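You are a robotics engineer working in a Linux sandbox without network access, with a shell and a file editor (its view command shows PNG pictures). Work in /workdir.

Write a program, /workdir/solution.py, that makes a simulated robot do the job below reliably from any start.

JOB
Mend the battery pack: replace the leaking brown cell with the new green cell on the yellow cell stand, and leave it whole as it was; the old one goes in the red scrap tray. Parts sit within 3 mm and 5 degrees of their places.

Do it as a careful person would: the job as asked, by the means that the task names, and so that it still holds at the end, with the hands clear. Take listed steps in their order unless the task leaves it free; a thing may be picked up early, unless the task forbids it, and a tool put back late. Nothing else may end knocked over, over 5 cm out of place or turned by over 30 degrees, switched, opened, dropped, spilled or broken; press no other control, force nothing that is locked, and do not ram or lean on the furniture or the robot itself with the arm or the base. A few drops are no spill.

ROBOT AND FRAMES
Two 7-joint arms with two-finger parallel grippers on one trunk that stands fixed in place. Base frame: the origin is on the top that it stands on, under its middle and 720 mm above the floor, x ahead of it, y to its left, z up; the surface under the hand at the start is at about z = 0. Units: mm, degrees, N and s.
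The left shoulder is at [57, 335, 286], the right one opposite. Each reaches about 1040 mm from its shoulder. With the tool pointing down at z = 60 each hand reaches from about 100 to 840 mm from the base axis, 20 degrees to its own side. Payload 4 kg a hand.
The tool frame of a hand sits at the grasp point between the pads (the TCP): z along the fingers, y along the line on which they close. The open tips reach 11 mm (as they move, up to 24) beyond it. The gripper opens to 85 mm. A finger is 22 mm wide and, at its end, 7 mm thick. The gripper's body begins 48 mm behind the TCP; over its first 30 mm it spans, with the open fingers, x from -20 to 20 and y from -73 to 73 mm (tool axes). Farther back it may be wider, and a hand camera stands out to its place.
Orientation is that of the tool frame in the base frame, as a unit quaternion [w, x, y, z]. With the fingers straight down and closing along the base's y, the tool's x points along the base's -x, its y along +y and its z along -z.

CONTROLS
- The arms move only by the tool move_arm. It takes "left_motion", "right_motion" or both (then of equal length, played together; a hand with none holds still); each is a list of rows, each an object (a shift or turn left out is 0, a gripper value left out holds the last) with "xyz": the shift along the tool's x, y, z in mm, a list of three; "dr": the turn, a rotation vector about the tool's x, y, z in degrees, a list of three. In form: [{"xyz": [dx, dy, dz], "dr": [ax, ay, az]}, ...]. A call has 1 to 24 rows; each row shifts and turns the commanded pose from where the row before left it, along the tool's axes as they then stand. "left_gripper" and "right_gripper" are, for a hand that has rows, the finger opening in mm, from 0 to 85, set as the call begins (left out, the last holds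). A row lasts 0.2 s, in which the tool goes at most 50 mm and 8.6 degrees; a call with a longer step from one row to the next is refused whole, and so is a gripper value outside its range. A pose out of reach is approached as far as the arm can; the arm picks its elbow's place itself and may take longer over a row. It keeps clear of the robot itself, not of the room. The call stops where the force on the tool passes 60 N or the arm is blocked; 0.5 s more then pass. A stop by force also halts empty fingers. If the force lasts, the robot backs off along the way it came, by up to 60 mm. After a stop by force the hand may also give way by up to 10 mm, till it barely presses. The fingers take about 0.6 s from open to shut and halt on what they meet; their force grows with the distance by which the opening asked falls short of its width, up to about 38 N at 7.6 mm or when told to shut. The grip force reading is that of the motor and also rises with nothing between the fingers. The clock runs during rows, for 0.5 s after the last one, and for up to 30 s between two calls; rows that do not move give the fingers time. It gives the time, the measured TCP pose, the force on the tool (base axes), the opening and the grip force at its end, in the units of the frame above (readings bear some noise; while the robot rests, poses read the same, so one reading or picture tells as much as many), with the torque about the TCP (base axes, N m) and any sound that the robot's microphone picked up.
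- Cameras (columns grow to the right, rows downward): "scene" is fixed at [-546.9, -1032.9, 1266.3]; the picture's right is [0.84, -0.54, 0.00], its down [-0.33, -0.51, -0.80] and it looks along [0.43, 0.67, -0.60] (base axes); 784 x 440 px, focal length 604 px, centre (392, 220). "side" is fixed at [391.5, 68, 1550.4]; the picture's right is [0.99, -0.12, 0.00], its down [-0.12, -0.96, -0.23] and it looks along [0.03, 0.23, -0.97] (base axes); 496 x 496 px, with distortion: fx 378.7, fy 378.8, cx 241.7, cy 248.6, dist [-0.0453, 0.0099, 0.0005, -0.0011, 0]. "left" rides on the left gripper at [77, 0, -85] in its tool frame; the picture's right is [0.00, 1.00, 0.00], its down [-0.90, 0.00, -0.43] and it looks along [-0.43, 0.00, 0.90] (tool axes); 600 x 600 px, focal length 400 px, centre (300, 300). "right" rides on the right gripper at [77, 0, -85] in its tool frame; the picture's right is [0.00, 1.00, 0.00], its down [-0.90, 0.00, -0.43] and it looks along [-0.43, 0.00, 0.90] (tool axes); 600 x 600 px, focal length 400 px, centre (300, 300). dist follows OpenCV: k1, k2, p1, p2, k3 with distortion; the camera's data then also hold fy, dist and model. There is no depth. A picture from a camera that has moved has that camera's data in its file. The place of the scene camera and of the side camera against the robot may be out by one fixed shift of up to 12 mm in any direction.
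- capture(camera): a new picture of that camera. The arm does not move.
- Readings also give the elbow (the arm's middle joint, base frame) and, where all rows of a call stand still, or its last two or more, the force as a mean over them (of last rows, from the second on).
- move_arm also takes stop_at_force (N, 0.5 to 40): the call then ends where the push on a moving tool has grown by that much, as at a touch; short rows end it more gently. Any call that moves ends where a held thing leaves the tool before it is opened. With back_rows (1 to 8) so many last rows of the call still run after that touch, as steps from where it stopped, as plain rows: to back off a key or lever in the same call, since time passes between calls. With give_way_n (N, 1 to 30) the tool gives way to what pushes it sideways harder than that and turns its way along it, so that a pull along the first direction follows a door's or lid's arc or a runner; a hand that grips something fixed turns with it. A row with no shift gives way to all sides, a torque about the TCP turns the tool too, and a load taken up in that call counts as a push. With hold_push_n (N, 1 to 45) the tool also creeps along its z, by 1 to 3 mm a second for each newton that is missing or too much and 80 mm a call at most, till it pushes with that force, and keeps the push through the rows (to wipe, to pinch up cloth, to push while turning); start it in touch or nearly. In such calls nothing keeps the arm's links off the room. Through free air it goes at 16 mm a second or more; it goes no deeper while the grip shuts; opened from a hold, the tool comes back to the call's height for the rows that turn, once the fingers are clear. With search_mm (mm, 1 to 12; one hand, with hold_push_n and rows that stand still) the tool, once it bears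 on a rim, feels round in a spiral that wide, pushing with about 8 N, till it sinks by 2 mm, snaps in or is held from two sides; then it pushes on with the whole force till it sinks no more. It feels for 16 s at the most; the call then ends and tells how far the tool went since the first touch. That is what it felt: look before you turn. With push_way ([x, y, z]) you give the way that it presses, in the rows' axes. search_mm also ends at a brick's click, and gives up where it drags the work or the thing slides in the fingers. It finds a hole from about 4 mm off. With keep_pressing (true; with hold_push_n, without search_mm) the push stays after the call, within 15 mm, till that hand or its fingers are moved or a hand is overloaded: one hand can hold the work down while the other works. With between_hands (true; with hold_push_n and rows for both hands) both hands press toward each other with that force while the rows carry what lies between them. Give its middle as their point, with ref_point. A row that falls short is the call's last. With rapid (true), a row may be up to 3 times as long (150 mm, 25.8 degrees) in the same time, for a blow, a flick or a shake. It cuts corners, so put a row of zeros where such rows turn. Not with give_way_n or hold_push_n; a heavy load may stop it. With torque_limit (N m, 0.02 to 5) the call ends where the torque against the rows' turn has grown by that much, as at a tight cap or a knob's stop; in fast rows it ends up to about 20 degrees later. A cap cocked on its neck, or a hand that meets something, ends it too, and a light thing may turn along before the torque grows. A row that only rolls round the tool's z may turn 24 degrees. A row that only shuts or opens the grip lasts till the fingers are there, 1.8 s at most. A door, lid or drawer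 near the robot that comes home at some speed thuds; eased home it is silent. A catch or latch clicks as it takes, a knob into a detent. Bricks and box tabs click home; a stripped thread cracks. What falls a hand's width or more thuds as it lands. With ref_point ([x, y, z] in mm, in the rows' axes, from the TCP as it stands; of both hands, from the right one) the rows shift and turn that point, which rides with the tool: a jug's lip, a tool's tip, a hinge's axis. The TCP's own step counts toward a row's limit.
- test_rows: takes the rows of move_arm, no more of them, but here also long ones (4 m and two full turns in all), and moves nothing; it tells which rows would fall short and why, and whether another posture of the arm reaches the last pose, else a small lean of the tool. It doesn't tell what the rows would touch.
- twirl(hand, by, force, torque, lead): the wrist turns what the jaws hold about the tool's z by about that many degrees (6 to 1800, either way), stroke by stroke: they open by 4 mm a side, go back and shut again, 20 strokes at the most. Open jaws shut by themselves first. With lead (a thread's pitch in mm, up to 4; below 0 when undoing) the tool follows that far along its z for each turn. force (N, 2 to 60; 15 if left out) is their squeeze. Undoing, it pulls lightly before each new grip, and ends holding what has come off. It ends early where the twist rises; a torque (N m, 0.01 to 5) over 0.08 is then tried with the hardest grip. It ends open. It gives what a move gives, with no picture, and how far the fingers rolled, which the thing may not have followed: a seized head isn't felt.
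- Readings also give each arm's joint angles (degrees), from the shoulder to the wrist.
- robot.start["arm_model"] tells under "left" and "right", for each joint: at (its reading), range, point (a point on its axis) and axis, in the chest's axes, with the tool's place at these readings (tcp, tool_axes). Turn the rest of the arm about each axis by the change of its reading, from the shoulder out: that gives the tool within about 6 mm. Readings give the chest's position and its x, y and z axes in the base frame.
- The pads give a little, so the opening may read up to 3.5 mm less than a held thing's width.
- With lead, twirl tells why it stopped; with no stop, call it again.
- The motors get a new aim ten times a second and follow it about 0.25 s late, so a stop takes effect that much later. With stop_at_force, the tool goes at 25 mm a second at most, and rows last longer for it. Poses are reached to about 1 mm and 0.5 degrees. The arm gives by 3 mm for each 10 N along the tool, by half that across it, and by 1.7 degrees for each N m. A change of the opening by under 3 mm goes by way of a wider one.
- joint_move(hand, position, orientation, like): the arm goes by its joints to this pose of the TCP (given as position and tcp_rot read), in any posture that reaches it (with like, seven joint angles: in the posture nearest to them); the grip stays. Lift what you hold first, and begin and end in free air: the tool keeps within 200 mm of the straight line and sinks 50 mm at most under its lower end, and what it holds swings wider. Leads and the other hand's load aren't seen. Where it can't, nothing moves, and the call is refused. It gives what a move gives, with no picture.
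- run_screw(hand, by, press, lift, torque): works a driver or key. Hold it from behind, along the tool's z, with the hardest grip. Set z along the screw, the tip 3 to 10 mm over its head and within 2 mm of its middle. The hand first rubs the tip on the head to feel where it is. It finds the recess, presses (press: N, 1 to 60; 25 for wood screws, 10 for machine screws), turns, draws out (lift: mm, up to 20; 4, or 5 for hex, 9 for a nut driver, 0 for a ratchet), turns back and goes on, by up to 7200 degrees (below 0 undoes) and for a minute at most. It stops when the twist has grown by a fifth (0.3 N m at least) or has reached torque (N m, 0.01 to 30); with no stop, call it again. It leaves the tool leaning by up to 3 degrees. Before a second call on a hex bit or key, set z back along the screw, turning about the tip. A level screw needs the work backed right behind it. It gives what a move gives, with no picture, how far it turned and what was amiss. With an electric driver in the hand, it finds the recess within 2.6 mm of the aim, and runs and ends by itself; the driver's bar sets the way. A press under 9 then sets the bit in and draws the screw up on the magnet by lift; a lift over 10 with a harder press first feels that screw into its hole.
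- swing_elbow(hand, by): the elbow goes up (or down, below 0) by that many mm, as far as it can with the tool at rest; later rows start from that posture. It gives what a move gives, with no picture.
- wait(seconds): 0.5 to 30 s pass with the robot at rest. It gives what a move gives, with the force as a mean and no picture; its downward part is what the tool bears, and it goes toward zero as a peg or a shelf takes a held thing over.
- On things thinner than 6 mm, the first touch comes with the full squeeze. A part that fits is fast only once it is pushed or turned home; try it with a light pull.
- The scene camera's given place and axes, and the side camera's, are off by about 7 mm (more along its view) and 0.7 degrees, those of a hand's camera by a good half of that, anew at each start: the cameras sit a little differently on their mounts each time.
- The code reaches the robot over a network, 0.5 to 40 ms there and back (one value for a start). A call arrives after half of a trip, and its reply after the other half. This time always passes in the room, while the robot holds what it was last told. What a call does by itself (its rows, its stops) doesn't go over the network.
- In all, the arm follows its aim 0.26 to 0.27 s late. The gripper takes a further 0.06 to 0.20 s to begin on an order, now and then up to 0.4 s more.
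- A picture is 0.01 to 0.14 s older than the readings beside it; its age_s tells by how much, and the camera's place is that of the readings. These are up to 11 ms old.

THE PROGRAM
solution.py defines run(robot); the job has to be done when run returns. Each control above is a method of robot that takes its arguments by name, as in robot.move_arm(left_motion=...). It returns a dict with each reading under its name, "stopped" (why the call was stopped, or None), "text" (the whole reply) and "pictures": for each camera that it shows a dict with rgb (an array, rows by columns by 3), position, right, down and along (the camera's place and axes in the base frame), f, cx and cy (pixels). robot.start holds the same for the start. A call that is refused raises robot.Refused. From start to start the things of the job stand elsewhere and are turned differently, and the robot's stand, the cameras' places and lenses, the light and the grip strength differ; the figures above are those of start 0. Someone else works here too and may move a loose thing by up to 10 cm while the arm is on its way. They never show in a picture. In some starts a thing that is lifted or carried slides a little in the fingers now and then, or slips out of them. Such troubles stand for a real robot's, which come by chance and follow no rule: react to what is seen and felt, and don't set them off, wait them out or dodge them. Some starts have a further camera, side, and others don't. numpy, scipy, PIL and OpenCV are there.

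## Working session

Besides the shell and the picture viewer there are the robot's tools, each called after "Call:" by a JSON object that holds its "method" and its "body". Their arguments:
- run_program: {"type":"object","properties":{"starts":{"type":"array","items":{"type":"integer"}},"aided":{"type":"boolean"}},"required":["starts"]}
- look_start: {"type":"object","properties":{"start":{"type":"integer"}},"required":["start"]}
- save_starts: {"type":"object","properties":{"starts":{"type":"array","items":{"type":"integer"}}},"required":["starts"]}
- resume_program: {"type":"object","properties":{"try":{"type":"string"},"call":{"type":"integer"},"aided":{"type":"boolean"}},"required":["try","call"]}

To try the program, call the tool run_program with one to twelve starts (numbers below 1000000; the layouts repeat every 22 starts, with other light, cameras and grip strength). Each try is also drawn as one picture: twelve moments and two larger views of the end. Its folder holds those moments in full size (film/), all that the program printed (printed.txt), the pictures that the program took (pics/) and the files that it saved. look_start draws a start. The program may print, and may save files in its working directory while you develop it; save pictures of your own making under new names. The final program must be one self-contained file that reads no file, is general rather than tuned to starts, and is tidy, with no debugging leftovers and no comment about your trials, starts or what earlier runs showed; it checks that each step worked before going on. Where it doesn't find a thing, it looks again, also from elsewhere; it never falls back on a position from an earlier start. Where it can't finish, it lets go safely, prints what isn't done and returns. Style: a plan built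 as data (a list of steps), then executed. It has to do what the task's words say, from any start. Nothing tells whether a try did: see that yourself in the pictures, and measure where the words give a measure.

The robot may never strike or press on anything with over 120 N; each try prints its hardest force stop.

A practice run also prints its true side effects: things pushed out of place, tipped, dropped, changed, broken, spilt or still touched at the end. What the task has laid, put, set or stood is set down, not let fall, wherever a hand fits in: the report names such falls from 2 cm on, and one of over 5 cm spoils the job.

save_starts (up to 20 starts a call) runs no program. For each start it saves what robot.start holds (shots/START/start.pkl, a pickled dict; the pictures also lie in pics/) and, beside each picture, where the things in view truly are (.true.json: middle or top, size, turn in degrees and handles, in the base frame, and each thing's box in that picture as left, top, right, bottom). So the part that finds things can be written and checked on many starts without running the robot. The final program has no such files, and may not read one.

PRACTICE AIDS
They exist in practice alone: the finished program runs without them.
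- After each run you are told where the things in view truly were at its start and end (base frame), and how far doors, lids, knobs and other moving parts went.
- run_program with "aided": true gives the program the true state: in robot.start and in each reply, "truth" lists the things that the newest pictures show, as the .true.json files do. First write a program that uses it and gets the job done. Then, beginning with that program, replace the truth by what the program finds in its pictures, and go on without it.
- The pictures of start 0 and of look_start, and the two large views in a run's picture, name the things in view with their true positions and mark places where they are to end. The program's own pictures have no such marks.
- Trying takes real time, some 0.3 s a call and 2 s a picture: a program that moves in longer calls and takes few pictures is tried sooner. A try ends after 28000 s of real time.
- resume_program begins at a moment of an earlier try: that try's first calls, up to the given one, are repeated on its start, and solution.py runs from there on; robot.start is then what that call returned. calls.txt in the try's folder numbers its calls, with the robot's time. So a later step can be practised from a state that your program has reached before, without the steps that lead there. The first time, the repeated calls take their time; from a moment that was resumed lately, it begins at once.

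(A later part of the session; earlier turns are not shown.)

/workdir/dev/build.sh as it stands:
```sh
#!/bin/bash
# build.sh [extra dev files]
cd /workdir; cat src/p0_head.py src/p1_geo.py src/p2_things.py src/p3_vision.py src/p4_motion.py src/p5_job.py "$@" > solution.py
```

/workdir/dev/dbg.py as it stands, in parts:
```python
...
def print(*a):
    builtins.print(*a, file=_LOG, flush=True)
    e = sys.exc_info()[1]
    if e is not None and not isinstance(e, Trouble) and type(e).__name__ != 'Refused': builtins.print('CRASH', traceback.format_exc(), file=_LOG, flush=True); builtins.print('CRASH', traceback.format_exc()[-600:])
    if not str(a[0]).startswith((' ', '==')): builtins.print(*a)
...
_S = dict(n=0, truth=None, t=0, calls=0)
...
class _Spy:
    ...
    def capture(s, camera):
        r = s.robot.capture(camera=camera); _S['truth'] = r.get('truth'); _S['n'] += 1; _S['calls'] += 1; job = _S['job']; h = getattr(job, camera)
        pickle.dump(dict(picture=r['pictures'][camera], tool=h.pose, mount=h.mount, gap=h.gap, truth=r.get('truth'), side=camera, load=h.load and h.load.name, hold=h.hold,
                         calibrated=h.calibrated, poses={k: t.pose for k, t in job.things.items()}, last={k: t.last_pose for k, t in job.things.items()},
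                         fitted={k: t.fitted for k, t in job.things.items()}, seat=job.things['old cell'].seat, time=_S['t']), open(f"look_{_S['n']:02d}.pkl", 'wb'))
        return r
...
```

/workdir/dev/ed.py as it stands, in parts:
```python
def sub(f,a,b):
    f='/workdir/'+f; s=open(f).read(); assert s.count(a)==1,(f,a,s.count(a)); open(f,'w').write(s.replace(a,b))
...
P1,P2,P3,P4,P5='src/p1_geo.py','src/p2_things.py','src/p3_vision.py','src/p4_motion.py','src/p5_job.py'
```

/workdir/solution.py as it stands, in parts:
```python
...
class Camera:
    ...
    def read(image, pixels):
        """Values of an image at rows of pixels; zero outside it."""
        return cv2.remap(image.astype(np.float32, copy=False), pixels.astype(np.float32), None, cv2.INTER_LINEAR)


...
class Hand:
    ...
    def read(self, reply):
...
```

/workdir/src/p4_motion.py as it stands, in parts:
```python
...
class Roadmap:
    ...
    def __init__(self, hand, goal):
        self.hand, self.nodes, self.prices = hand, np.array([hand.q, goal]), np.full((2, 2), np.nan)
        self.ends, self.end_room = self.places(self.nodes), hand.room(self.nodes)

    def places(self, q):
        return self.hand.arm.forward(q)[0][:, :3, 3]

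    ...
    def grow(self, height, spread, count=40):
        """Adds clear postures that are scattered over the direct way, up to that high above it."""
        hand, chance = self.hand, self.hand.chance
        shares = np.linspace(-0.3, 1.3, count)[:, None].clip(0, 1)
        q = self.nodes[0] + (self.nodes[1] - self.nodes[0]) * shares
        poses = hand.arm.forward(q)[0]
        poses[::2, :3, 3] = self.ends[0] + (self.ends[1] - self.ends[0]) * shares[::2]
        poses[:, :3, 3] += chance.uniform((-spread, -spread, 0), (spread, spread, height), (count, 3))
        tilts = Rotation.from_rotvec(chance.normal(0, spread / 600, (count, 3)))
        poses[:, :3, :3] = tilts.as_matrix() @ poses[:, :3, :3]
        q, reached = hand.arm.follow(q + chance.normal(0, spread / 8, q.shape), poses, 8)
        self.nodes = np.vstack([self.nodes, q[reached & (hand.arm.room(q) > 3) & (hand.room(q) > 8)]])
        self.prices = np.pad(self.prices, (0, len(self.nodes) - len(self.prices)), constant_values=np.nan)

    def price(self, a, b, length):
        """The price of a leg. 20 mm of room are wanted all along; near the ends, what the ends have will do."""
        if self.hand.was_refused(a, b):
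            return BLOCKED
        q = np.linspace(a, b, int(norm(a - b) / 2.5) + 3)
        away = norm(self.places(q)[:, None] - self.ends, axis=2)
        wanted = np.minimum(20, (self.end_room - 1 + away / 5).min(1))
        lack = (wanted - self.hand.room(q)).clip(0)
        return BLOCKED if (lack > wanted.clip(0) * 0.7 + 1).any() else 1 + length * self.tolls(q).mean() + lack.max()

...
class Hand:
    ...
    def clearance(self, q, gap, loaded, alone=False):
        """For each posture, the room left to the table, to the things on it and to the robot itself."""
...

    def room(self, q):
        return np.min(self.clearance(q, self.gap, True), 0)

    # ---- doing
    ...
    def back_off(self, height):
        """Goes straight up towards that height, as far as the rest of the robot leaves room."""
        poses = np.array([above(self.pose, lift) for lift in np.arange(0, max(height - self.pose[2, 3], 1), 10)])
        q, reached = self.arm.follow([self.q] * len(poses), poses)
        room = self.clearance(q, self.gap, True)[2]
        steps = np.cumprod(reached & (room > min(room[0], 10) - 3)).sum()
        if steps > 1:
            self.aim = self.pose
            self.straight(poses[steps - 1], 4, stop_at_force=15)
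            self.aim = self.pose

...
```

View /workdir/dev/m.png

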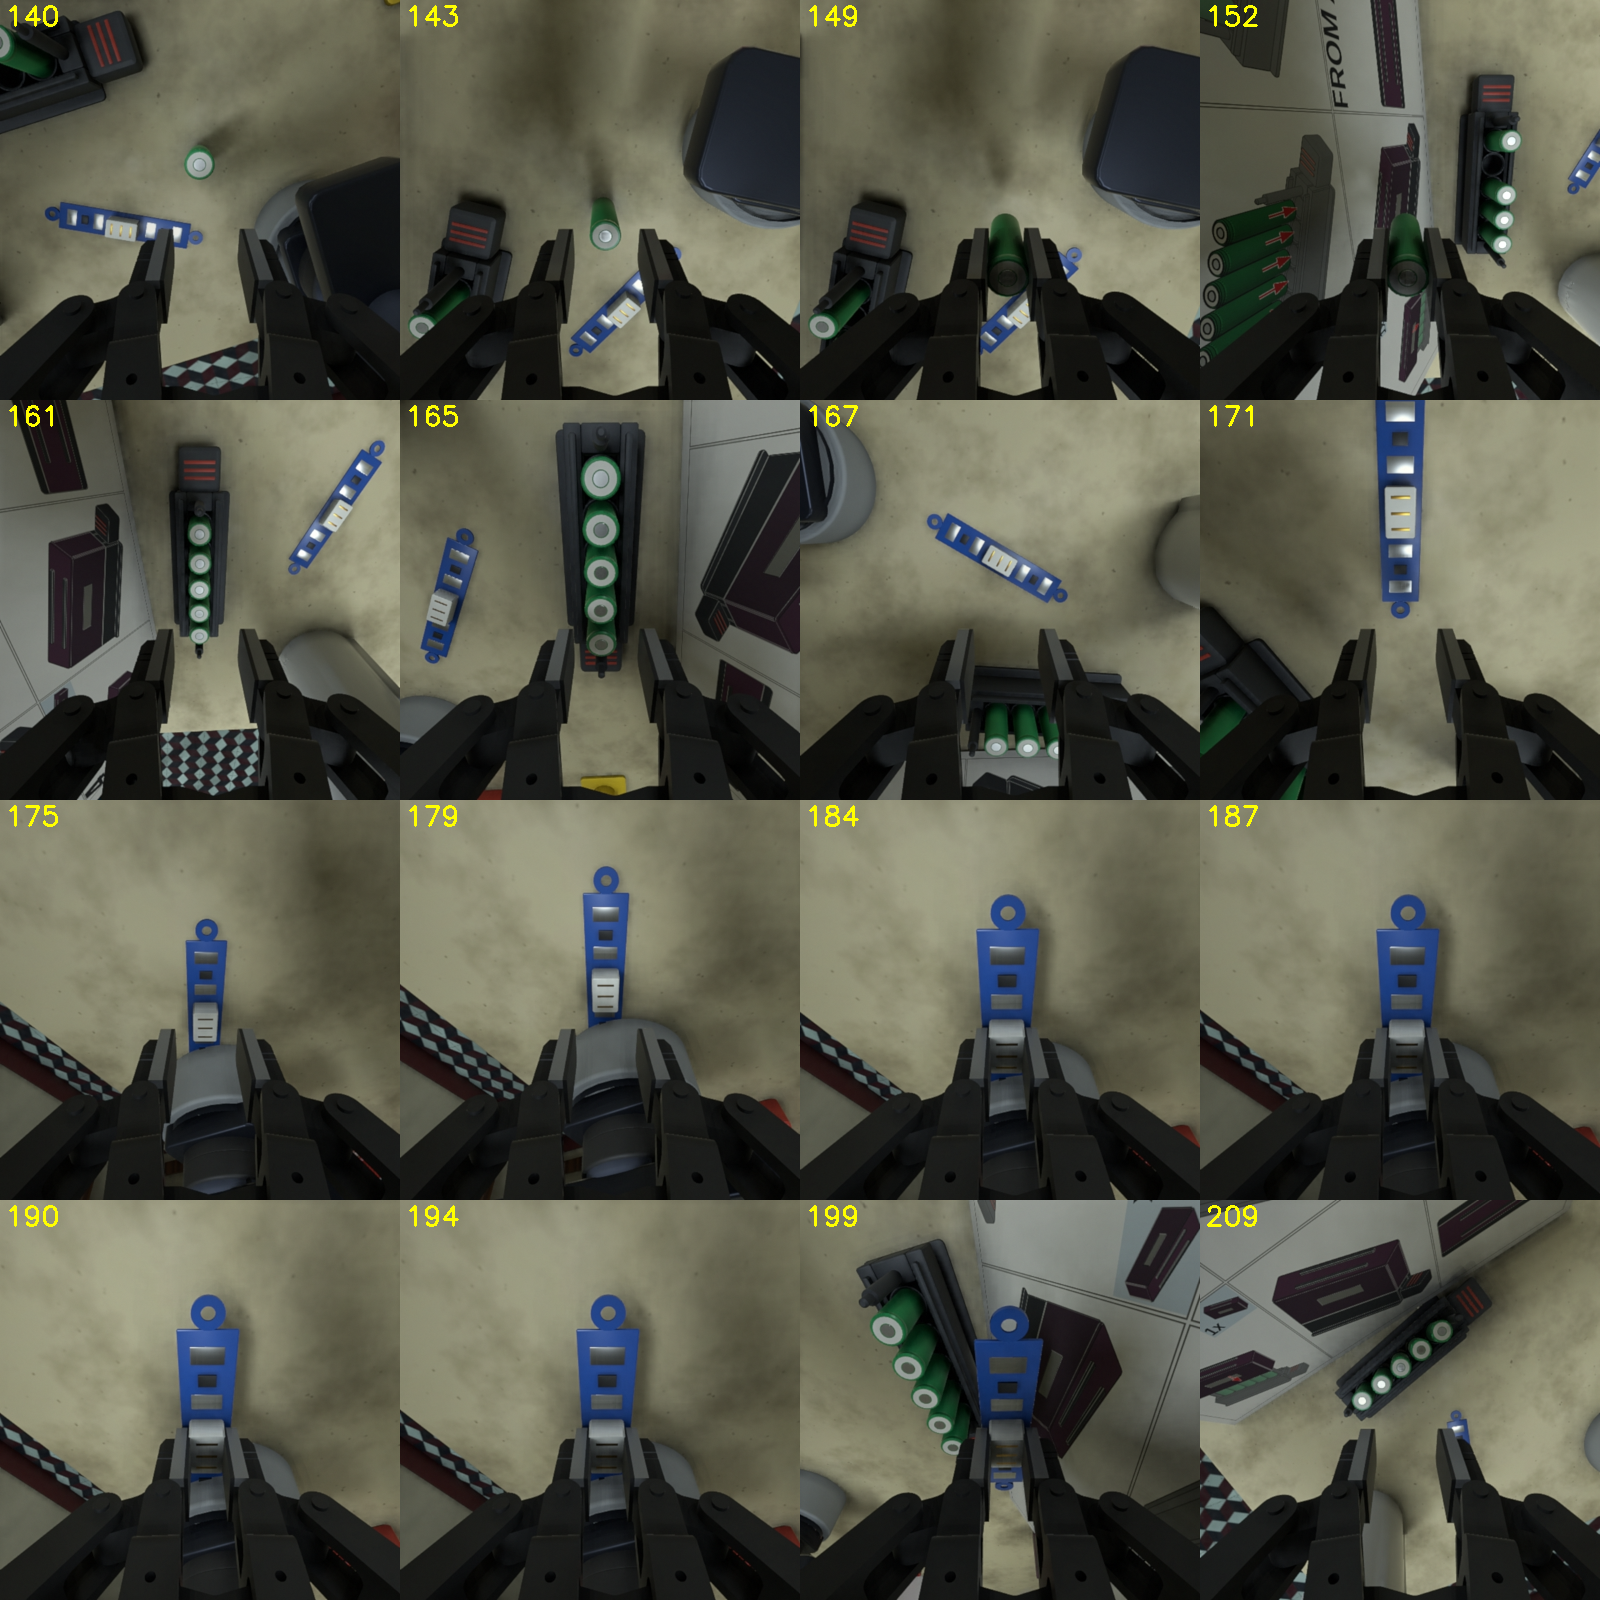

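```bash
cd /workdir && cat dev/dbg.py && cat dev/sum.py | head -30 && dev/build.sh dev/dbg.py
```

```text
# ======== development only
import pickle, builtins, sys, traceback, resource
np.set_printoptions(precision=1, suppress=True, linewidth=200)
_LOG = open('log.txt', 'w')
def print(*a):
    builtins.print(*a, file=_LOG, flush=True)
    e = sys.exc_info()[1]
    if e is not None and not isinstance(e, Trouble) and type(e).__name__ != 'Refused': builtins.print('CRASH', traceback.format_exc(), file=_LOG, flush=True); builtins.print('CRASH', traceback.format_exc()[-600:])
    if not str(a[0]).startswith((' ', '==')): builtins.print(*a)
_N = {'pack': 'battery pack case', 'cover': 'pack cover', 'board': 'blue contact board', 'tray': 'red scrap tray',
      'stand': 'yellow cell stand', 'leaflet': 'leaflet', 'new cell': 'green cell', 'old cell': 'brown'}
_C = {'pack': (17.5, 0, 39), 'cover': (0, 0, 31), 'board': (0, 0, 7), 'tray': (0, 0, 3), 'stand': (0, 0, 10),
      'leaflet': (24, 0, 162.5), 'new cell': (0, 0, 32.5), 'old cell': (0, 0, 32.5)}
_S = dict(n=0, truth=None, t=0, calls=0)
def _ps(T): return np.r_[T[:3, 3], turn_of(T)]
def _err(thing, pose):
    c = place(pose, [_C[thing.name]])[0]; tilt = np.degrees(np.arccos(np.clip(pose[2, 2], -1, 1)))
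    ts = [t for t in _S['truth'] or [] if _N[thing.name] in t['name'] and ('centre' in t or 'top' in t)]
    if not ts: return f'{c} yaw {yaw_of(pose):.1f} tilt {tilt:.1f}'
    t = min(ts, key=lambda t: norm(np.array(t.get('centre', t.get('top'))) - c))
    return f"{c} err {c - t.get('centre', t.get('top'))} yaw {yaw_of(pose):.1f}/{t.get('yaw')} tilt {tilt:.1f}/{t.get('tilt')}"
class _Spy:
    def __init__(s, robot): s.robot = robot
    def __getattr__(s, k): return getattr(s.robot, k)
    def capture(s, camera):
        r = s.robot.capture(camera=camera); _S['truth'] = r.get('truth'); _S['n'] += 1; _S['calls'] += 1; job = _S['job']; h = getattr(job, camera)
        pickle.dump(dict(picture=r['pictures'][camera], tool=h.pose, mount=h.mount, gap=h.gap, truth=r.get('truth'), side=camera, load=h.load and h.load.name, hold=h.hold,
                         calibrated=h.calibrated, poses={k: t.pose for k, t in job.things.items()}, last={k: t.last_pose for k, t in job.things.items()},
                         fitted={k: t.fitted for k, t in job.things.items()}, seat=job.things['old cell'].seat, time=_S['t']), open(f"look_{_S['n']:02d}.pkl", 'wb'))
        return r
_look = Hand.look
def look(self):
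    h0 = self.hold; view = _look(self)
    if self.load:
        v = View(dict(self.picture, rgb=view.rgb), self.pose, self.mount, self.gap); m = fit([v], self.load.patches, self.pose @ self.hold, self.pose, IN_FINGERS)
        print(f"  #{_S['n']} held {self.load.name} {m.share:.2f} n{m.count} d", _ps(self.hold @ inv(h0)), _err(self.load, self.pose @ self.hold))
    return view
Hand.look = look
_search = Bench.search
def search(self, thing, view, least=0):
    m = _search(self, thing, view, least)
    print(f"  #{_S['n']} {thing.name}", f'{m.share:.2f} n{m.count} ' + _err(thing, m.pose) if m else 'NOT SEEN'); return m
Bench.search = search
_hop = Hand.hop
def hop(self, q):
    q0 = self.q; ok = _hop(self, q)
    if not ok: print('   REFUSED', q0, q, self.arm.forward(q[None])[0][0][:3, 3], np.min(self.clearance(np.linspace(q0, q, 10), self.gap, True), 1))
    return ok
Hand.hop = hop
_call = Hand.note
def call(self, reply):
    _S['calls'] += 1
    try: _call(self, reply)
    finally:
        L = self.reply; _S['t'] = L['time']
        extra = [l[:130] for l in L['text'].split('\n') if l.startswith(('heard', 'out of', 'warn')) or 'reach' in l]
        if L['stopped'] or extra:
            print(f"   t{L['time']:.0f} c{_S['calls']} {self.side} {self.pose[:3, 3]} F{self.force} gap {self.gap}", ('touch' if 'as was asked' in L['stopped'] else L['stopped'][:200]) if L['stopped'] else '', *extra)
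Hand.note = call
_grasp = Hand.grasp
def grasp(self, thing, *a):
    _grasp(self, thing, *a); print(f'   grasp {self.side} {thing.name} gap {self.gap} tcp {self.pose[:3, 3]} lean {np.degrees(np.arccos(min(1, -self.pose[2, 2]))):.0f} F{self.force}')
Hand.grasp = grasp
_lis = Job.lower_into_seat
def lis(self, thing, seat):
    print(f'   seat {(seat @ inv(self.right.hold))[:3, 3]}'); _lis(self, thing, seat)
Job.lower_into_seat = lis
_w = Hand.weight
def weight(self):
    w = _w(self); print('   weight', w); return w
Hand.weight = weight
_init = Bench.__init__
def init(self, robot): _S['job'] = self; _init(self, _Spy(robot))
Bench.__init__ = init
def _wrap(title, step):
    def f(job, *a):
        print(f"== {title} t{_S['t']:.0f} c{_S['calls']} mem{resource.getrusage(0).ru_maxrss // 1000}"); ms = [h.mount for h in (job.left, job.right)]; step(job, *a)
        for m, h in zip(ms, (job.left, job.right)):
            if h.mount is not m: print('  mount', h.side, _ps(inv(m) @ h.mount).round(2).tolist(), _err(job.pack, job.pack.pose))
    return f
PLAN = [(t, _wrap(t, s), *a) for t, s, *a in PLAN]
import sys,glob,re
for d in sorted(glob.glob(f'/workdir/runs/{sys.argv[1]}_*')):
    L=open(d+'/log.txt').read().split('\n'); out=[]; n=None
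    for l in L:
        if l.startswith('== '): step=l
        if l.startswith('   seat'): n=[]; z=float(l.strip('] ').split()[-1]); out.append(n)
        elif n is not None and 'touch' in l and l.startswith('   t'): n.append(round(float(l.split(']')[0].split()[-1])-z))
        elif l.startswith('== '): n=None
    lows=[' '.join(l.split()[:5]) for l in L if re.search(r' 0\.[0-5]\d n\d',l) or 'NOT SEEN' in l]
    slides=[l.split('held ')[1].split(']')[0] for l in L if 'held' in l and ' d [' in l and max(abs(float(x)) for x in l.split(' d [')[1].split(']')[0].split()[:3])>4]
    print(d.split('/')[-1],out,'| low',lows,'| slid',slides,'|',[l.strip()[:110] for l in L if 'REFUSED' in l or 'left the tool' in l])
```

```bash
cd /workdir && python3 - <<'E'
s=open('dev/dbg.py').read()
if 'TRUEPACK' not in s:
    s=s.replace("""        pickle.dump(dict(picture""","""        for t in r.get('truth') or []:
            if t['name'] == 'battery pack case':
                now = np.r_[t['centre'][:2], t.get('yaw', 0)]
                if 'pk' in _S and np.abs(now - _S['pk']).max() > 2.5: print(f"  #{_S['n']} TRUEPACK moved", _S['pk'], now)
                _S['pk'] = now
        pickle.dump(dict(picture""",1)
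    open('dev/dbg.py','w').write(s)
E
dev/build.sh dev/dbg.py; tail -c 300 solution.py
```

```text
.mount for h in (job.left, job.right)]; step(job, *a)
        for m, h in zip(ms, (job.left, job.right)):
            if h.mount is not m: print('  mount', h.side, _ps(inv(m) @ h.mount).round(2).tolist(), _err(job.pack, job.pack.pose))
    return f
PLAN = [(t, _wrap(t, s), *a) for t, s, *a in PLAN]
```

Call:
{"method": "run_program", "body": {"starts": [2287], "aided": true}}

```text
start 2287: the program ran to its end; ended at 363 s after 199 calls; force stops 0; side effects: none; picture: runs/048_start2287/film.png
truly, at the start (base frame, mm): battery pack case middle [197.0, 172.0, 39.0], turned -94.0 degrees; green cell middle [99.0, 68.0, 33.0], turned 54.0 degrees; pack cover middle [198.0, 189.0, 61.0], turned -94.0 degrees; red scrap tray top [60.0, -170.0, 3.0], turned -90.0 degrees; leaflet middle [353.0, 186.0, 133.0], turned -88.0 degrees; yellow cell stand middle [180.0, -125.0, 10.0], turned -90.0 degrees; soldering station plug middle [774.0, 500.0, 20.0], turned 90.0 degrees; soldering station switch middle [764.0, 669.0, 47.0], slid to 0.0 (shut 0.0, open 8.0)
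truly, at the end (base frame, mm): battery pack case middle [197.0, 172.0, 39.0], turned -94.0 degrees; green cell middle [197.0, 166.0, 37.0], turned 60.0 degrees; pack cover middle [198.0, 189.0, 61.0], turned -94.0 degrees; leaking brown cell middle [50.0, -181.0, 12.0], turned 142.0 degrees; red scrap tray top [59.0, -170.0, 3.0], turned -90.0 degrees; alcohol bottle cap middle [280.0, -660.0, 117.0], turned 90.0 degrees; parts washing cup middle [320.0, -560.0, 25.0], turned 90.0 degrees; cleaning alcohol bottle middle [280.0, -660.0, 58.0], turned 90.0 degrees; dusting brush middle [148.0, -515.0, 4.0], turned 10.0 degrees; blackened fuse middle [150.0, -400.0, 3.0], turned 100.0 degrees
truly, parts that move: soldering station switch slides from 0 (shut) to 8 (open) mm: 0 at the start, 0 to 0 on the way, 0 at the end; spares drawer slides from 0 (shut) to 280 (open) mm: 0 at the start, 0 to 0 on the way, 0 at the end
The pack is mended.
```

```bash
cd /workdir && cat > solution.py <<'E'
def run(robot):
    print(robot.start['text'][:900])
    for cam in ('scene', 'side'):
        r = robot.capture(camera=cam)
        print([(t['name'], t.get('centre'), t.get('yaw')) for t in r.get('truth', []) if 'pack case' in t['name'] or 'board' in t['name']])
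E
```

```text
(no output)
```

Call:
{"method": "resume_program", "body": {"try": "047_start2287", "call": 143, "aided": true}}

```text
start 2287: the program ran to its end; ended at 270 s after 2 calls; force stops 0; side effects: none; picture: runs/049_start2287/film.png
truly, at the start (base frame, mm): battery pack case middle [197.0, 172.0, 39.0], turned -94.0 degrees; green cell middle [99.0, 68.0, 33.0], turned 54.0 degrees; pack cover middle [198.0, 189.0, 61.0], turned -94.0 degrees; red scrap tray top [60.0, -170.0, 3.0], turned -90.0 degrees; leaflet middle [353.0, 186.0, 133.0], turned -88.0 degrees; yellow cell stand middle [180.0, -125.0, 10.0], turned -90.0 degrees; soldering station plug middle [774.0, 500.0, 20.0], turned 90.0 degrees; soldering station switch middle [764.0, 669.0, 47.0], slid to 0.0 (shut 0.0, open 8.0)
truly, at the end (base frame, mm): battery pack case middle [197.0, 175.0, 39.0], turned -94.0 degrees; green cell middle [201.0, 238.0, 37.0], turned -93.0 degrees; green cell middle [200.0, 215.0, 37.0], turned -94.0 degrees; green cell middle [198.0, 193.0, 37.0], turned -94.0 degrees; green cell middle [196.0, 170.0, 37.0], turned 39.0 degrees; green cell middle [195.0, 147.0, 37.0], turned -94.0 degrees; blue contact board middle [25.0, 77.0, 7.0], turned -120.0 degrees; pack cover middle [365.0, -125.0, 31.0], turned 180.0 degrees; leaking brown cell middle [54.0, -187.0, 12.0], turned -39.0 degrees; red scrap tray top [60.0, -170.0, 3.0], turned -90.0 degrees; spares drawer middle [56.0, 120.0, -164.0], slid to 0.0 (shut 0.0, open 280.0); yellow cell stand middle [180.0, -125.0, 10.0], turned -90.0 degrees; red scrap tray middle [60.0, -170.0, 12.0], turned -90.0 degrees; leaflet middle [353.0, 186.0, 133.0], turned -88.0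 degrees
truly, parts that move: soldering station switch slides from 0 (shut) to 8 (open) mm: 0 at the start, 0 to 0 on the way, 0 at the end; spares drawer slides from 0 (shut) to 280 (open) mm: 0 at the start, 0 to 0 on the way, 0 at the end
taken
[('battery pack case', [197.0, 175.0, 39.0], -94.0), ('blue contact board', [25.0, 77.0, 7.0], -120.0)]
[('battery pack case', [197.0, 175.0, 39.0], -94.0), ('blue contact board', [25.0, 77.0, 7.0], -120.0)]
```

Call:
{"method": "resume_program", "body": {"try": "047_start2287", "call": 150, "aided": true}}

```text
start 2287: the program ran to its end; ended at 282 s after 2 calls; force stops 0; side effects: bp board is still touched; picture: runs/050_start2287/film.png
truly, at the start (base frame, mm): battery pack case middle [197.0, 172.0, 39.0], turned -94.0 degrees; green cell middle [99.0, 68.0, 33.0], turned 54.0 degrees; pack cover middle [198.0, 189.0, 61.0], turned -94.0 degrees; red scrap tray top [60.0, -170.0, 3.0], turned -90.0 degrees; leaflet middle [353.0, 186.0, 133.0], turned -88.0 degrees; yellow cell stand middle [180.0, -125.0, 10.0], turned -90.0 degrees; soldering station plug middle [774.0, 500.0, 20.0], turned 90.0 degrees; soldering station switch middle [764.0, 669.0, 47.0], slid to 0.0 (shut 0.0, open 8.0)
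truly, at the end (base frame, mm): battery pack case middle [197.0, 175.0, 39.0], turned -94.0 degrees; green cell middle [201.0, 238.0, 37.0], turned -93.0 degrees; green cell middle [200.0, 215.0, 37.0], turned -94.0 degrees; green cell middle [198.0, 193.0, 37.0], turned -94.0 degrees; green cell middle [196.0, 170.0, 37.0], turned 39.0 degrees; green cell middle [195.0, 147.0, 37.0], turned -94.0 degrees; blue contact board middle [26.0, 76.0, 35.0], turned -120.0 degrees; pack cover middle [365.0, -125.0, 31.0], turned 180.0 degrees; leaking brown cell middle [54.0, -187.0, 12.0], turned -39.0 degrees; red scrap tray top [60.0, -170.0, 3.0], turned -90.0 degrees; spares drawer middle [56.0, 120.0, -164.0], slid to 0.0 (shut 0.0, open 280.0); red scrap tray middle [60.0, -170.0, 12.0], turned -90.0 degrees; yellow cell stand middle [180.0, -125.0, 10.0], turned -90.0 degrees; leaflet middle [353.0, 186.0, 133.0], turned -88.0 degrees
truly, parts that move: soldering station switch slides from 0 (shut) to 8 (open) mm: 0 at the start, 0 to 0 on the way, 0 at the end; spares drawer slides from 0 (shut) to 280 (open) mm: 0 at the start, 0 to 0 on the way, 0 at the end
time: 282.0
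left_position: [379.9, 640.0, 399.6]
left_tcp_rot: [0.001, 0.5, 0.866, 0.0]
left_ft_force: [0.1, -0.2, 0.1]
left_ft_torque: [-0.01, -0.01, 0.05]
left_finger_gap: 56.1
left_finger_force: 0.1
left_joint angles: [-44.7, 18.2, -0.6, 67.5, 0.1, 94.2, -75.8]
left_elbow: [152.3, 426.6, 686.7]
right_position: [27.8, 79.2, 56.4]
right_tcp_rot: [0.038, 0.862, 0.498, -0.085]
right_ft_force: [0.5, -0.2, -0.7]
right_ft_torque: [0.05, -0.05, -0.02]
right_finger_gap: 15.6
right_finger_force: 26.6
right_joint angles: [88.2, 39.4, -2.3, 103.7, -6.6, 45.8, -25.1]
right_elbow: [76.3, -63.0, 611.0]
right joints allow a turn about the tool's z of: [130.0, -160.0]
chest position: [-0.1, -0.0, 285.7]
chest axes: [[1.0, 0.0, 0.0], [0.0, 1.0, 0.0], [0.0, 0.0, 1.0]]
stopped in row 10 (right hand): the force on the tool changed by as much as was asked; the commanded pose now lies on the row's line, as 
[('battery pack case', [197.0, 175.0, 39.0], -94.0), ('blue contact board', [26.0, 76.0, 35.0], -120.0)]
[('battery pack case', [197.0, 175.0, 39.0], -94.0), ('blue contact board', [26.0, 76.0, 35.0], -120.0)]
```

Call:
{"method": "resume_program", "body": {"try": "047_start2287", "call": 162, "aided": true}}

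```text
start 2287: the program ran to its end; ended at 291 s after 2 calls; force stops 0; side effects: bp board is still touched; picture: runs/051_start2287/film.png
truly, at the start (base frame, mm): battery pack case middle [197.0, 172.0, 39.0], turned -94.0 degrees; green cell middle [99.0, 68.0, 33.0], turned 54.0 degrees; pack cover middle [198.0, 189.0, 61.0], turned -94.0 degrees; red scrap tray top [60.0, -170.0, 3.0], turned -90.0 degrees; leaflet middle [353.0, 186.0, 133.0], turned -88.0 degrees; yellow cell stand middle [180.0, -125.0, 10.0], turned -90.0 degrees; soldering station plug middle [774.0, 500.0, 20.0], turned 90.0 degrees; soldering station switch middle [764.0, 669.0, 47.0], slid to 0.0 (shut 0.0, open 8.0)
truly, at the end (base frame, mm): battery pack case middle [197.0, 175.0, 39.0], turned -94.0 degrees; green cell middle [201.0, 238.0, 37.0], turned -93.0 degrees; green cell middle [200.0, 215.0, 37.0], turned -94.0 degrees; green cell middle [198.0, 193.0, 37.0], turned -94.0 degrees; green cell middle [196.0, 170.0, 37.0], turned 39.0 degrees; green cell middle [195.0, 147.0, 37.0], turned -94.0 degrees; blue contact board middle [26.0, 76.0, 42.0], turned -121.0 degrees; pack cover middle [365.0, -125.0, 31.0], turned 180.0 degrees; leaking brown cell middle [54.0, -187.0, 12.0], turned -39.0 degrees; red scrap tray top [60.0, -170.0, 3.0], turned -90.0 degrees; spares drawer middle [56.0, 120.0, -164.0], slid to 0.0 (shut 0.0, open 280.0); red scrap tray middle [60.0, -170.0, 12.0], turned -90.0 degrees; yellow cell stand middle [180.0, -125.0, 10.0], turned -90.0 degrees; leaflet middle [353.0, 186.0, 133.0], turned -88.0 degrees
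truly, parts that move: soldering station switch slides from 0 (shut) to 8 (open) mm: 0 at the start, 0 to 0 on the way, 0 at the end; spares drawer slides from 0 (shut) to 280 (open) mm: 0 at the start, 0 to 0 on the way, 0 at the end
time: 291.3
left_position: [379.9, 640.0, 399.6]
left_tcp_rot: [0.001, 0.5, 0.866, 0.0]
left_ft_force: [0.1, -0.2, 0.1]
left_ft_torque: [-0.01, -0.01, 0.05]
left_finger_gap: 56.1
left_finger_force: 0.1
left_joint angles: [-44.7, 18.2, -0.6, 67.5, 0.1, 94.2, -75.8]
left_elbow: [152.3, 426.6, 686.7]
right_position: [28.0, 78.6, 65.1]
right_tcp_rot: [0.032, 0.863, 0.497, -0.083]
right_ft_force: [0.2, 0.1, -1.1]
right_ft_torque: [0.07, -0.02, -0.03]
right_finger_gap: 15.6
right_finger_force: 26.6
right_joint angles: [87.6, 38.0, -2.8, 104.2, -6.6, 46.0, -25.1]
right_elbow: [78.3, -71.0, 618.0]
right joints allow a turn about the tool's z of: [130.0, -160.0]
chest position: [-0.1, -0.0, 285.7]
chest axes: [[1.0, 0.0, 0.0], [0.0, 1.0, 0.0], [0.0, 0.0, 1.0]]
stopped in row 6 (right hand): the force on the tool changed by as much as was asked; the commanded pose now lies on the row's line, as fa
[('battery pack case', [197.0, 175.0, 39.0], -94.0), ('blue contact board', [26.0, 76.0, 42.0], -121.0)]
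[('battery pack case', [197.0, 175.0, 39.0], -94.0), ('blue contact board', [26.0, 76.0, 42.0], -121.0)]
```

Call:
{"method": "resume_program", "body": {"try": "047_start2287", "call": 163, "aided": true}}

```text
start 2287: the program ran to its end; ended at 293 s after 2 calls; force stops 0; side effects: bp board is still touched; picture: runs/052_start2287/film.png
truly, at the start (base frame, mm): battery pack case middle [197.0, 172.0, 39.0], turned -94.0 degrees; green cell middle [99.0, 68.0, 33.0], turned 54.0 degrees; pack cover middle [198.0, 189.0, 61.0], turned -94.0 degrees; red scrap tray top [60.0, -170.0, 3.0], turned -90.0 degrees; leaflet middle [353.0, 186.0, 133.0], turned -88.0 degrees; yellow cell stand middle [180.0, -125.0, 10.0], turned -90.0 degrees; soldering station plug middle [774.0, 500.0, 20.0], turned 90.0 degrees; soldering station switch middle [764.0, 669.0, 47.0], slid to 0.0 (shut 0.0, open 8.0)
truly, at the end (base frame, mm): battery pack case middle [197.0, 175.0, 39.0], turned -94.0 degrees; green cell middle [201.0, 238.0, 37.0], turned -93.0 degrees; green cell middle [200.0, 215.0, 37.0], turned -94.0 degrees; green cell middle [198.0, 193.0, 37.0], turned -94.0 degrees; green cell middle [196.0, 170.0, 37.0], turned 39.0 degrees; green cell middle [195.0, 147.0, 37.0], turned -94.0 degrees; blue contact board middle [135.0, 157.0, 70.0], turned -106.0 degrees; pack cover middle [365.0, -125.0, 31.0], turned 180.0 degrees; leaking brown cell middle [54.0, -187.0, 12.0], turned -39.0 degrees; red scrap tray top [60.0, -170.0, 3.0], turned -90.0 degrees; leaflet middle [353.0, 186.0, 133.0], turned -88.0 degrees; spares drawer middle [56.0, 120.0, -164.0], slid to 0.0 (shut 0.0, open 280.0); yellow cell stand middle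 [180.0, -125.0, 10.0], turned -90.0 degrees; red scrap tray middle [60.0, -170.0, 12.0], turned -90.0 degrees
truly, parts that move: soldering station switch slides from 0 (shut) to 8 (open) mm: 0 at the start, 0 to 0 on the way, 0 at the end; spares drawer slides from 0 (shut) to 280 (open) mm: 0 at the start, 0 to 0 on the way, 0 at the end
time: 293.1
left_position: [379.9, 640.0, 399.7]
left_tcp_rot: [0.001, 0.5, 0.866, 0.0]
left_ft_force: [0.1, -0.2, 0.1]
left_ft_torque: [-0.01, -0.01, 0.05]
left_finger_gap: 56.1
left_finger_force: 0.1
left_joint angles: [-44.7, 18.2, -0.6, 67.5, 0.1, 94.2, -75.8]
left_elbow: [152.3, 426.6, 686.7]
right_position: [136.0, 159.8, 92.6]
right_tcp_rot: [0.044, 0.794, 0.601, -0.077]
right_ft_force: [0.5, -0.4, 0.5]
right_ft_torque: [0.01, -0.02, -0.02]
right_finger_gap: 15.6
right_finger_force: 26.6
right_joint angles: [78.2, 44.9, -2.4, 81.7, -0.7, 63.4, -5.6]
right_elbow: [128.3, -39.0, 584.0]
chest position: [-0.1, -0.0, 285.7]
chest axes: [[1.0, 0.0, 0.0], [0.0, 1.0, 0.0], [0.0, 0.0, 1.0]]
[('battery pack case', [197.0, 175.0, 39.0], -94.0), ('blue contact board', [135.0, 157.0, 69.0], -106.0)]
[('battery pack case', [197.0, 175.0, 39.0], -94.0), ('blue contact board', [135.0, 157.0, 70.0], -106.0)]
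```

Call:
{"method": "resume_program", "body": {"try": "047_start2287", "call": 164, "aided": true}}

```text
start 2287: the program ran to its end; ended at 295 s after 2 calls; force stops 0; side effects: bp board is still touched; picture: runs/053_start2287/film.png
truly, at the start (base frame, mm): battery pack case middle [197.0, 172.0, 39.0], turned -94.0 degrees; green cell middle [99.0, 68.0, 33.0], turned 54.0 degrees; pack cover middle [198.0, 189.0, 61.0], turned -94.0 degrees; red scrap tray top [60.0, -170.0, 3.0], turned -90.0 degrees; leaflet middle [353.0, 186.0, 133.0], turned -88.0 degrees; yellow cell stand middle [180.0, -125.0, 10.0], turned -90.0 degrees; soldering station plug middle [774.0, 500.0, 20.0], turned 90.0 degrees; soldering station switch middle [764.0, 669.0, 47.0], slid to 0.0 (shut 0.0, open 8.0)
truly, at the end (base frame, mm): battery pack case middle [222.0, 171.0, 39.0], turned -79.0 degrees; green cell middle [210.0, 234.0, 37.0], turned -79.0 degrees; green cell middle [214.0, 211.0, 37.0], turned -79.0 degrees; green cell middle [219.0, 189.0, 37.0], turned -80.0 degrees; green cell middle [223.0, 166.0, 37.0], turned 52.0 degrees; green cell middle [228.0, 143.0, 37.0], turned -81.0 degrees; blue contact board middle [268.0, 188.0, 109.0], turned -94.0 degrees; pack cover middle [365.0, -125.0, 31.0], turned 180.0 degrees; leaking brown cell middle [54.0, -187.0, 12.0], turned -39.0 degrees; red scrap tray top [60.0, -170.0, 3.0], turned -90.0 degrees; leaflet middle [353.0, 186.0, 133.0], turned -88.0 degrees; yellow cell stand middle [180.0, -125.0, 10.0], turned -90.0 degrees; spares drawer middle [56.0, 120.0, -164.0], slid to 0.0 (shut 0.0, open 280.0); red scrap tray middle [60.0, -170.0, 12.0], turned -90.0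 degrees
truly, parts that move: soldering station switch slides from 0 (shut) to 8 (open) mm: 0 at the start, 0 to 0 on the way, 0 at the end; spares drawer slides from 0 (shut) to 280 (open) mm: 0 at the start, 0 to 0 on the way, 0 at the end
time: 294.9
left_position: [380.0, 640.0, 399.7]
left_tcp_rot: [0.001, 0.5, 0.866, 0.0]
left_ft_force: [0.1, -0.2, 0.1]
left_ft_torque: [-0.01, -0.01, 0.05]
left_finger_gap: 56.1
left_finger_force: 0.1
left_joint angles: [-44.7, 18.2, -0.6, 67.5, 0.1, 94.2, -75.8]
left_elbow: [152.3, 426.6, 686.7]
right_position: [268.2, 192.0, 131.7]
right_tcp_rot: [0.072, 0.728, 0.677, -0.078]
right_ft_force: [0.6, -0.3, 0.7]
right_ft_torque: [0.0, -0.01, -0.02]
right_finger_gap: 15.6
right_finger_force: 26.6
right_joint angles: [69.2, 51.9, -1.6, 58.9, 4.5, 81.0, 14.4]
right_elbow: [184.3, -21.0, 546.0]
chest position: [-0.1, -0.0, 285.7]
chest axes: [[1.0, 0.0, 0.0], [0.0, 1.0, 0.0], [0.0, 0.0, 1.0]]
[('battery pack case', [222.0, 171.0, 39.0], -79.0), ('blue contact board', [268.0, 188.0, 109.0], -94.0)]
[('battery pack case', [222.0, 171.0, 39.0], -79.0), ('blue contact board', [268.0, 188.0, 109.0], -94.0)]
```

```bash
cd /workdir && cat dev/ed.py && grep -n "room(" src/*.py | grep -v "arm.room" && python3 - <<'E'
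import sys; sys.path.insert(0,'dev')
from ed import *
sub(P4,"""        self.ends, self.end_room = self.places(self.nodes), hand.room(self.nodes)
""","""        self.ends, self.end_rooms = self.places(self.nodes), hand.rooms(self.nodes)
""")
sub(P4,"""(hand.room(q) > 8)]])""","""(hand.rooms(q) > 8).all(0)]])""")
sub(P4,"""        wanted = np.minimum(20, (self.end_room - 1 + away / 5).min(1))
        lack = (wanted - self.hand.room(q)).clip(0)
""","""        at_ends = self.end_rooms[:, None] - 1
        wanted = np.minimum(at_ends + away / 3, at_ends.clip(0) + away / 5).min(2).clip(None, 20)
        lack = (wanted - self.hand.rooms(q)).clip(0)
""")
sub(P4,"""    def room(self, q):
        return np.min(self.clearance(q, self.gap, True), 0)
""","""    def rooms(self, q):
        return np.array(self.clearance(q, self.gap, True))
""")
sub(P4,"room = self.clearance(q, self.gap, True)[2]","room = self.rooms(q)[2]")
E
dev/build.sh; cat dev/fake.py | head -120
```

```text
def sub(f,a,b):
    f='/workdir/'+f; s=open(f).read(); assert s.count(a)==1,(f,a,s.count(a)); open(f,'w').write(s.replace(a,b))
def between(f,a,b,new):
    f='/workdir/'+f; s=open(f).read(); assert s.count(a)==1,(f,a,s.count(a)); i=s.index(a); j=s.index(b,i) if b else len(s); open(f,'w').write(s[:i]+new+s[j:])
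P1,P2,P3,P4,P5='src/p1_geo.py','src/p2_things.py','src/p3_vision.py','src/p4_motion.py','src/p5_job.py'
src/p1_geo.py:166:    def room(self, q):
src/p4_motion.py:53:        self.ends, self.end_room = self.places(self.nodes), hand.room(self.nodes)
src/p4_motion.py:85:        lack = (wanted - self.hand.room(q)).clip(0)
src/p4_motion.py:257:    def room(self, q):
import os
os.environ['OMP_NUM_THREADS']='1'; os.environ['OPENBLAS_NUM_THREADS']='1'
import pickle,json,glob,sys,time,resource
exec(''.join(open(f'/workdir/src/{f}').read() for f in sorted(os.listdir('/workdir/src')) if f.endswith('.py')))
np.set_printoptions(precision=0,suppress=True,linewidth=200)
FLIP=int(os.environ.get('FLIP',0))
def layout(i):
    T={}
    for f in glob.glob(f'/workdir/shots/{i}/pics/*.true.json'):
        for t in json.load(open(f))['things']: T[t['name']]=t
    c=lambda n:(T[n].get('centre') or T[n]['top'])[:2]
    P={'pack':flat(*c('pack cover'),T['battery pack case']['yaw']),'tray':flat(*c('red scrap tray'),T['red scrap tray']['yaw'])}
    P['stand']=flat(*c('yellow cell stand'),T['yellow cell stand']['yaw']) if 'yellow cell stand' in T else flat(180,-125,0)
    P['leaflet']=flat(*c('leaflet'),T['leaflet']['yaw']+90)@shift(x=-95.5)@turn(y=28.8)
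    g=T['green cell']; P['new cell']=flat(*c('green cell'),{2:-63,12:162}.get(i,0)+FLIP)@(LYING if g['tilt']>45 else np.eye(4))
    return P
class Fake:
    class Refused(Exception): pass
    def __init__(s,i):
        s.start=pickle.load(open(f'/workdir/shots/{i}/start.pkl','rb')); s.arm={h:Arm(s.start,h) for h in('left','right')}
        s.q={h:np.array(s.start[h+'_joint angles']) for h in s.arm}; s.gap=dict(left=85,right=85); s.t=0; s.calls=0; s.pics=0; s.want=None; s.hops=0; s.top=0; s.job=None
    def pose(s,h): return s.arm[h].forward(s.q[h][None])[0][0]
    def reply(s,stopped=None):
        r=dict(stopped=stopped,text='heard: pop snap',time=s.t); s.calls+=1
        for h in s.arm:
            T=s.pose(h); x,y,z,w=Rotation.from_matrix(T[:3,:3]).as_quat()
            r.update({h+'_position':T[:3,3],h+'_tcp_rot':[w,x,y,z],h+'_joint angles':s.q[h],h+'_finger_gap':s.gap[h],h+'_ft_force':[0,0,0]})
        return r
    def joint_move(s,hand,position,orientation,like):
        if s.job and getattr(s.job,hand).load:
            H=getattr(s.job,hand); s.top=max(s.top,place(s.arm[hand].forward(np.linspace(s.q[hand],like,8))[0]@H.hold,H.load.points(1e3))[...,2].min(1).max())
        s.t+=.7+np.abs(np.array(like)-s.q[hand]).max()/20; s.q[hand]=np.array(like); s.hops+=1; return s.reply()
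    def move_arm(s,**k):
        h='left' if 'left_motion' in k else 'right'; T=s.pose(h)
        if h+'_gripper' in k: s.gap[h]=k[h+'_gripper'] or s.want or 0
        for r in k[h+'_motion']:
            T=T@shift(*r['xyz'])@turn(*r.get('dr',(0,0,0))); s.q[h]=s.arm[h].follow(s.q[h][None],T[None])[0][0]; s.t+=.2
        s.t+=.5
        if s.arm[h].room(s.q[h])<0: print('LIMIT',h,s.q[h])
        return s.reply()
def harness(i,verbose=False,upto=None,change=None):
    R=Fake(i); P=layout(i); log=[]
    if change: change(P)
    job=R.job=Job(R); job.P=P; job.log=log; job.R=R; well=WELLS[int(os.environ.get('WELL',3))]
    class FV(Camera):
        def __init__(s,*a):
            super().__init__(*a); s.calibrated=True
            s.maps={'table':~s.paint([place(p,job.things[n].points(30)) for n,p in P.items()]+[drum(55,0,286,x=60)+(0,y,0) for y in(-330,330)]+[lattice((-200,-900,0),(900,-372,0),50)])}
        def share_of(s,colour,pts):
            if sys._getframe(1).f_code.co_name=='scrap_old_cell': return .1
            if sys._getframe(1).f_code.co_name=='inspect': n=sys._getframe(1).f_locals['name']; return float(norm(pts.mean(0)-place(P[n],job.things[n].mark).mean(0))<5)
            if sys._getframe(2).f_code.co_name=='check_cells' or sys._getframe(3).f_code.co_name=='check_cells': return float(colour=='green')
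            return float((norm((pts.mean(0)-(P['pack']@well)[:3,3])[:2])<5)==(colour=='brown'))
    def look(s): R.pics+=1; return FV(s.picture,s.pose,s.mount,s.gap)
    Hand.look=look
    Bench.search=lambda s,thing,view,least=0:Match(P[thing.name].copy(),np.eye(4),1,100)
    globals()['fit']=lambda views,patches,pose,*a,**k:Match(pose,np.eye(4),1,100)
    def feel(s,goal,step=2,force=3.5):
        fn=sys._getframe(1).f_code.co_name
        up=22 if (fn=='put' and step<2) else 8 if (fn=='pull_cover' and force==5) or force==10 else 9 if fn=='lower_into_seat' else 0
        s.line(above(goal,up),step); return up>0
    Hand.feel=feel; Hand.weight=lambda s:5*(sys._getframe(2).f_code.co_name=='secure_cover')
    if not hasattr(Hand,'_grasp'): Hand._grasp=Hand.grasp; Hand._release=Hand.release; Job._po=Job.plan_opening
    def lean(T): return round(np.degrees(np.arccos(np.clip(-T[2,2],-1,1))))
    def grasp(s,t,*a):
        R.want=a[-1]; Hand._grasp(s,t,*a); R.want=None; P.pop(t.name,None); log.append(f"{s.side[0]}^{t.name.split()[0]}:{lean(s.pose)}")
    def release(s):
        t=s.load; Hand._release(s); p=P[t.name]=t.last_pose; log.append(f"v{p[0,3]:.0f},{p[1,3]:.0f}l{lean(s.pose)}t{180-lean(p)}h{R.top:.0f}"); R.top=0
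    def po(s):
        a,b=Job._po(s); log.append(f'hold{lean(b[1])}'); return a,b
    Hand.grasp=grasp; Hand.release=release; Job.plan_opening=po
    globals()['print']=lambda *a:log.append('!!'+str(a[0])) if not str(a[0]).startswith(' ') else None
    import builtins; t0=time.time()
    for st in PLAN[:upto]:
        t=time.time(); tt=R.t
        if not attempt(job,*st): log.append('FAILED'); break
        if verbose: builtins.print(f'{st[0]}: cpu {time.time()-t:.1f} sim {R.t-tt:.0f}')
    builtins.print(i,f'cpu{time.time()-t0:.0f} sim{R.t:.0f} c{R.calls} p{R.pics} m{resource.getrusage(0).ru_maxrss//1000}',' '.join(log),flush=True); return job
if __name__=='__main__':
    for i in sys.argv[1:]: harness(int(i),len(sys.argv)==2)
```

```bash
cd /workdir && (python3 dev/fake.py 0 1 2 3 4 5 6 7 8 9 10 > /tmp/f1.txt 2>&1 & python3 dev/fake.py 11 12 13 14 15 16 17 18 19 20 21 > /tmp/f2.txt 2>&1; wait); cat /tmp/f1.txt /tmp/f2.txt | awk '{s=""; for(i=6;i<=NF;i++) if($i ~ /^!!|FAILED/) {s=substr($0,index($0,$i),110); break}; print $1,$2,$3,$4,s}'; cat dev/mc2.py
```

```text
0 cpu22 sim283 c143 
1 cpu20 sim297 c152 
2 cpu31 sim335 c168 
3 cpu23 sim276 c149 
4 cpu25 sim344 c160 
5 cpu20 sim275 c145 
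6 cpu23 sim341 c163 
7 cpu21 sim285 c150 
8 cpu23 sim323 c158 
9 cpu21 sim312 c149 
10 cpu26 sim324 c162 
11 cpu19 sim288 c147 
12 cpu33 sim392 c201 
13 cpu21 sim317 c157 
14 cpu23 sim304 c156 
15 cpu23 sim333 c155 
16 cpu22 sim286 c148 
17 cpu21 sim296 c150 
18 cpu24 sim319 c158 
19 cpu20 sim290 c149 
20 cpu19 sim271 c152 
21 cpu24 sim302 c156 
exec(open('/workdir/dev/mc.py').read().split("if __name__=='__main__':\n  for i in map")[0])
TRIES=3
_rec=Job.take_stock
def rec(s):
    for t in s.lost():
        if t.last_pose is not None: s.P[t.name]=t.last_pose; s.log.append('push>%.0f,%.0f'%tuple(place(t.last_pose,t.points()).mean(0)[:2]))
    _rec(s)
Job.take_stock=rec
def snap(j):
    objs=[j.left,j.right,*j.things.values(),j.R]; S=[{k:(dict(v) if isinstance(v,dict) and k in('q','gap') else v) for k,v in o.__dict__.items()} for o in objs]; P=dict(j.P)
    def back():
        for o,s in zip(objs,S): o.__dict__.update({k:(dict(v) if isinstance(v,dict) and k in('q','gap') else v) for k,v in s.items()})
        j.P.clear(); j.P.update(P); j.log.clear()
    return back
def trials(i,n,only=None):
    j=harness(i,upto=8); rng=np.random.default_rng(i); steps={st[2]:st for st in PLAN if st[1] is Job.fit_in}
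    for name in ('new cell','board','cover'):
        t=j.things[name]; home=t.pose.copy(); back=snap(j)
        for k in range(n):
            kind,pose=landing(j,t,rng,home[:2,3])
            if only and only!=(name.split()[-1],k): continue
            j.log.clear(); t.pose=t.last_pose=j.P[name]=pose; t0=time.time(); t1=j.R.t
            ok=attempt(j,*steps[name]); m=place(pose,t.points()).mean(0)
            builtins.print('MC',i,name.split()[-1],k,kind,'ok' if ok else 'NO',m[:2],place(inv(j.pack.pose),[m])[0,:2],f'cpu{time.time()-t0:.0f} sim{j.R.t-t1:.0f}',' '.join(x.split(': ')[-1] if x.startswith('!!') else x for x in j.log),flush=True)
            if only: return j
            back()
        attempt(j,*steps[name])
if __name__=='__main__':
  for i in map(int,sys.argv[2:]): trials(i,int(sys.argv[1]))
```

```bash
cd /workdir && dev/build.sh dev/dbg.py
```

```text
(no output)
```

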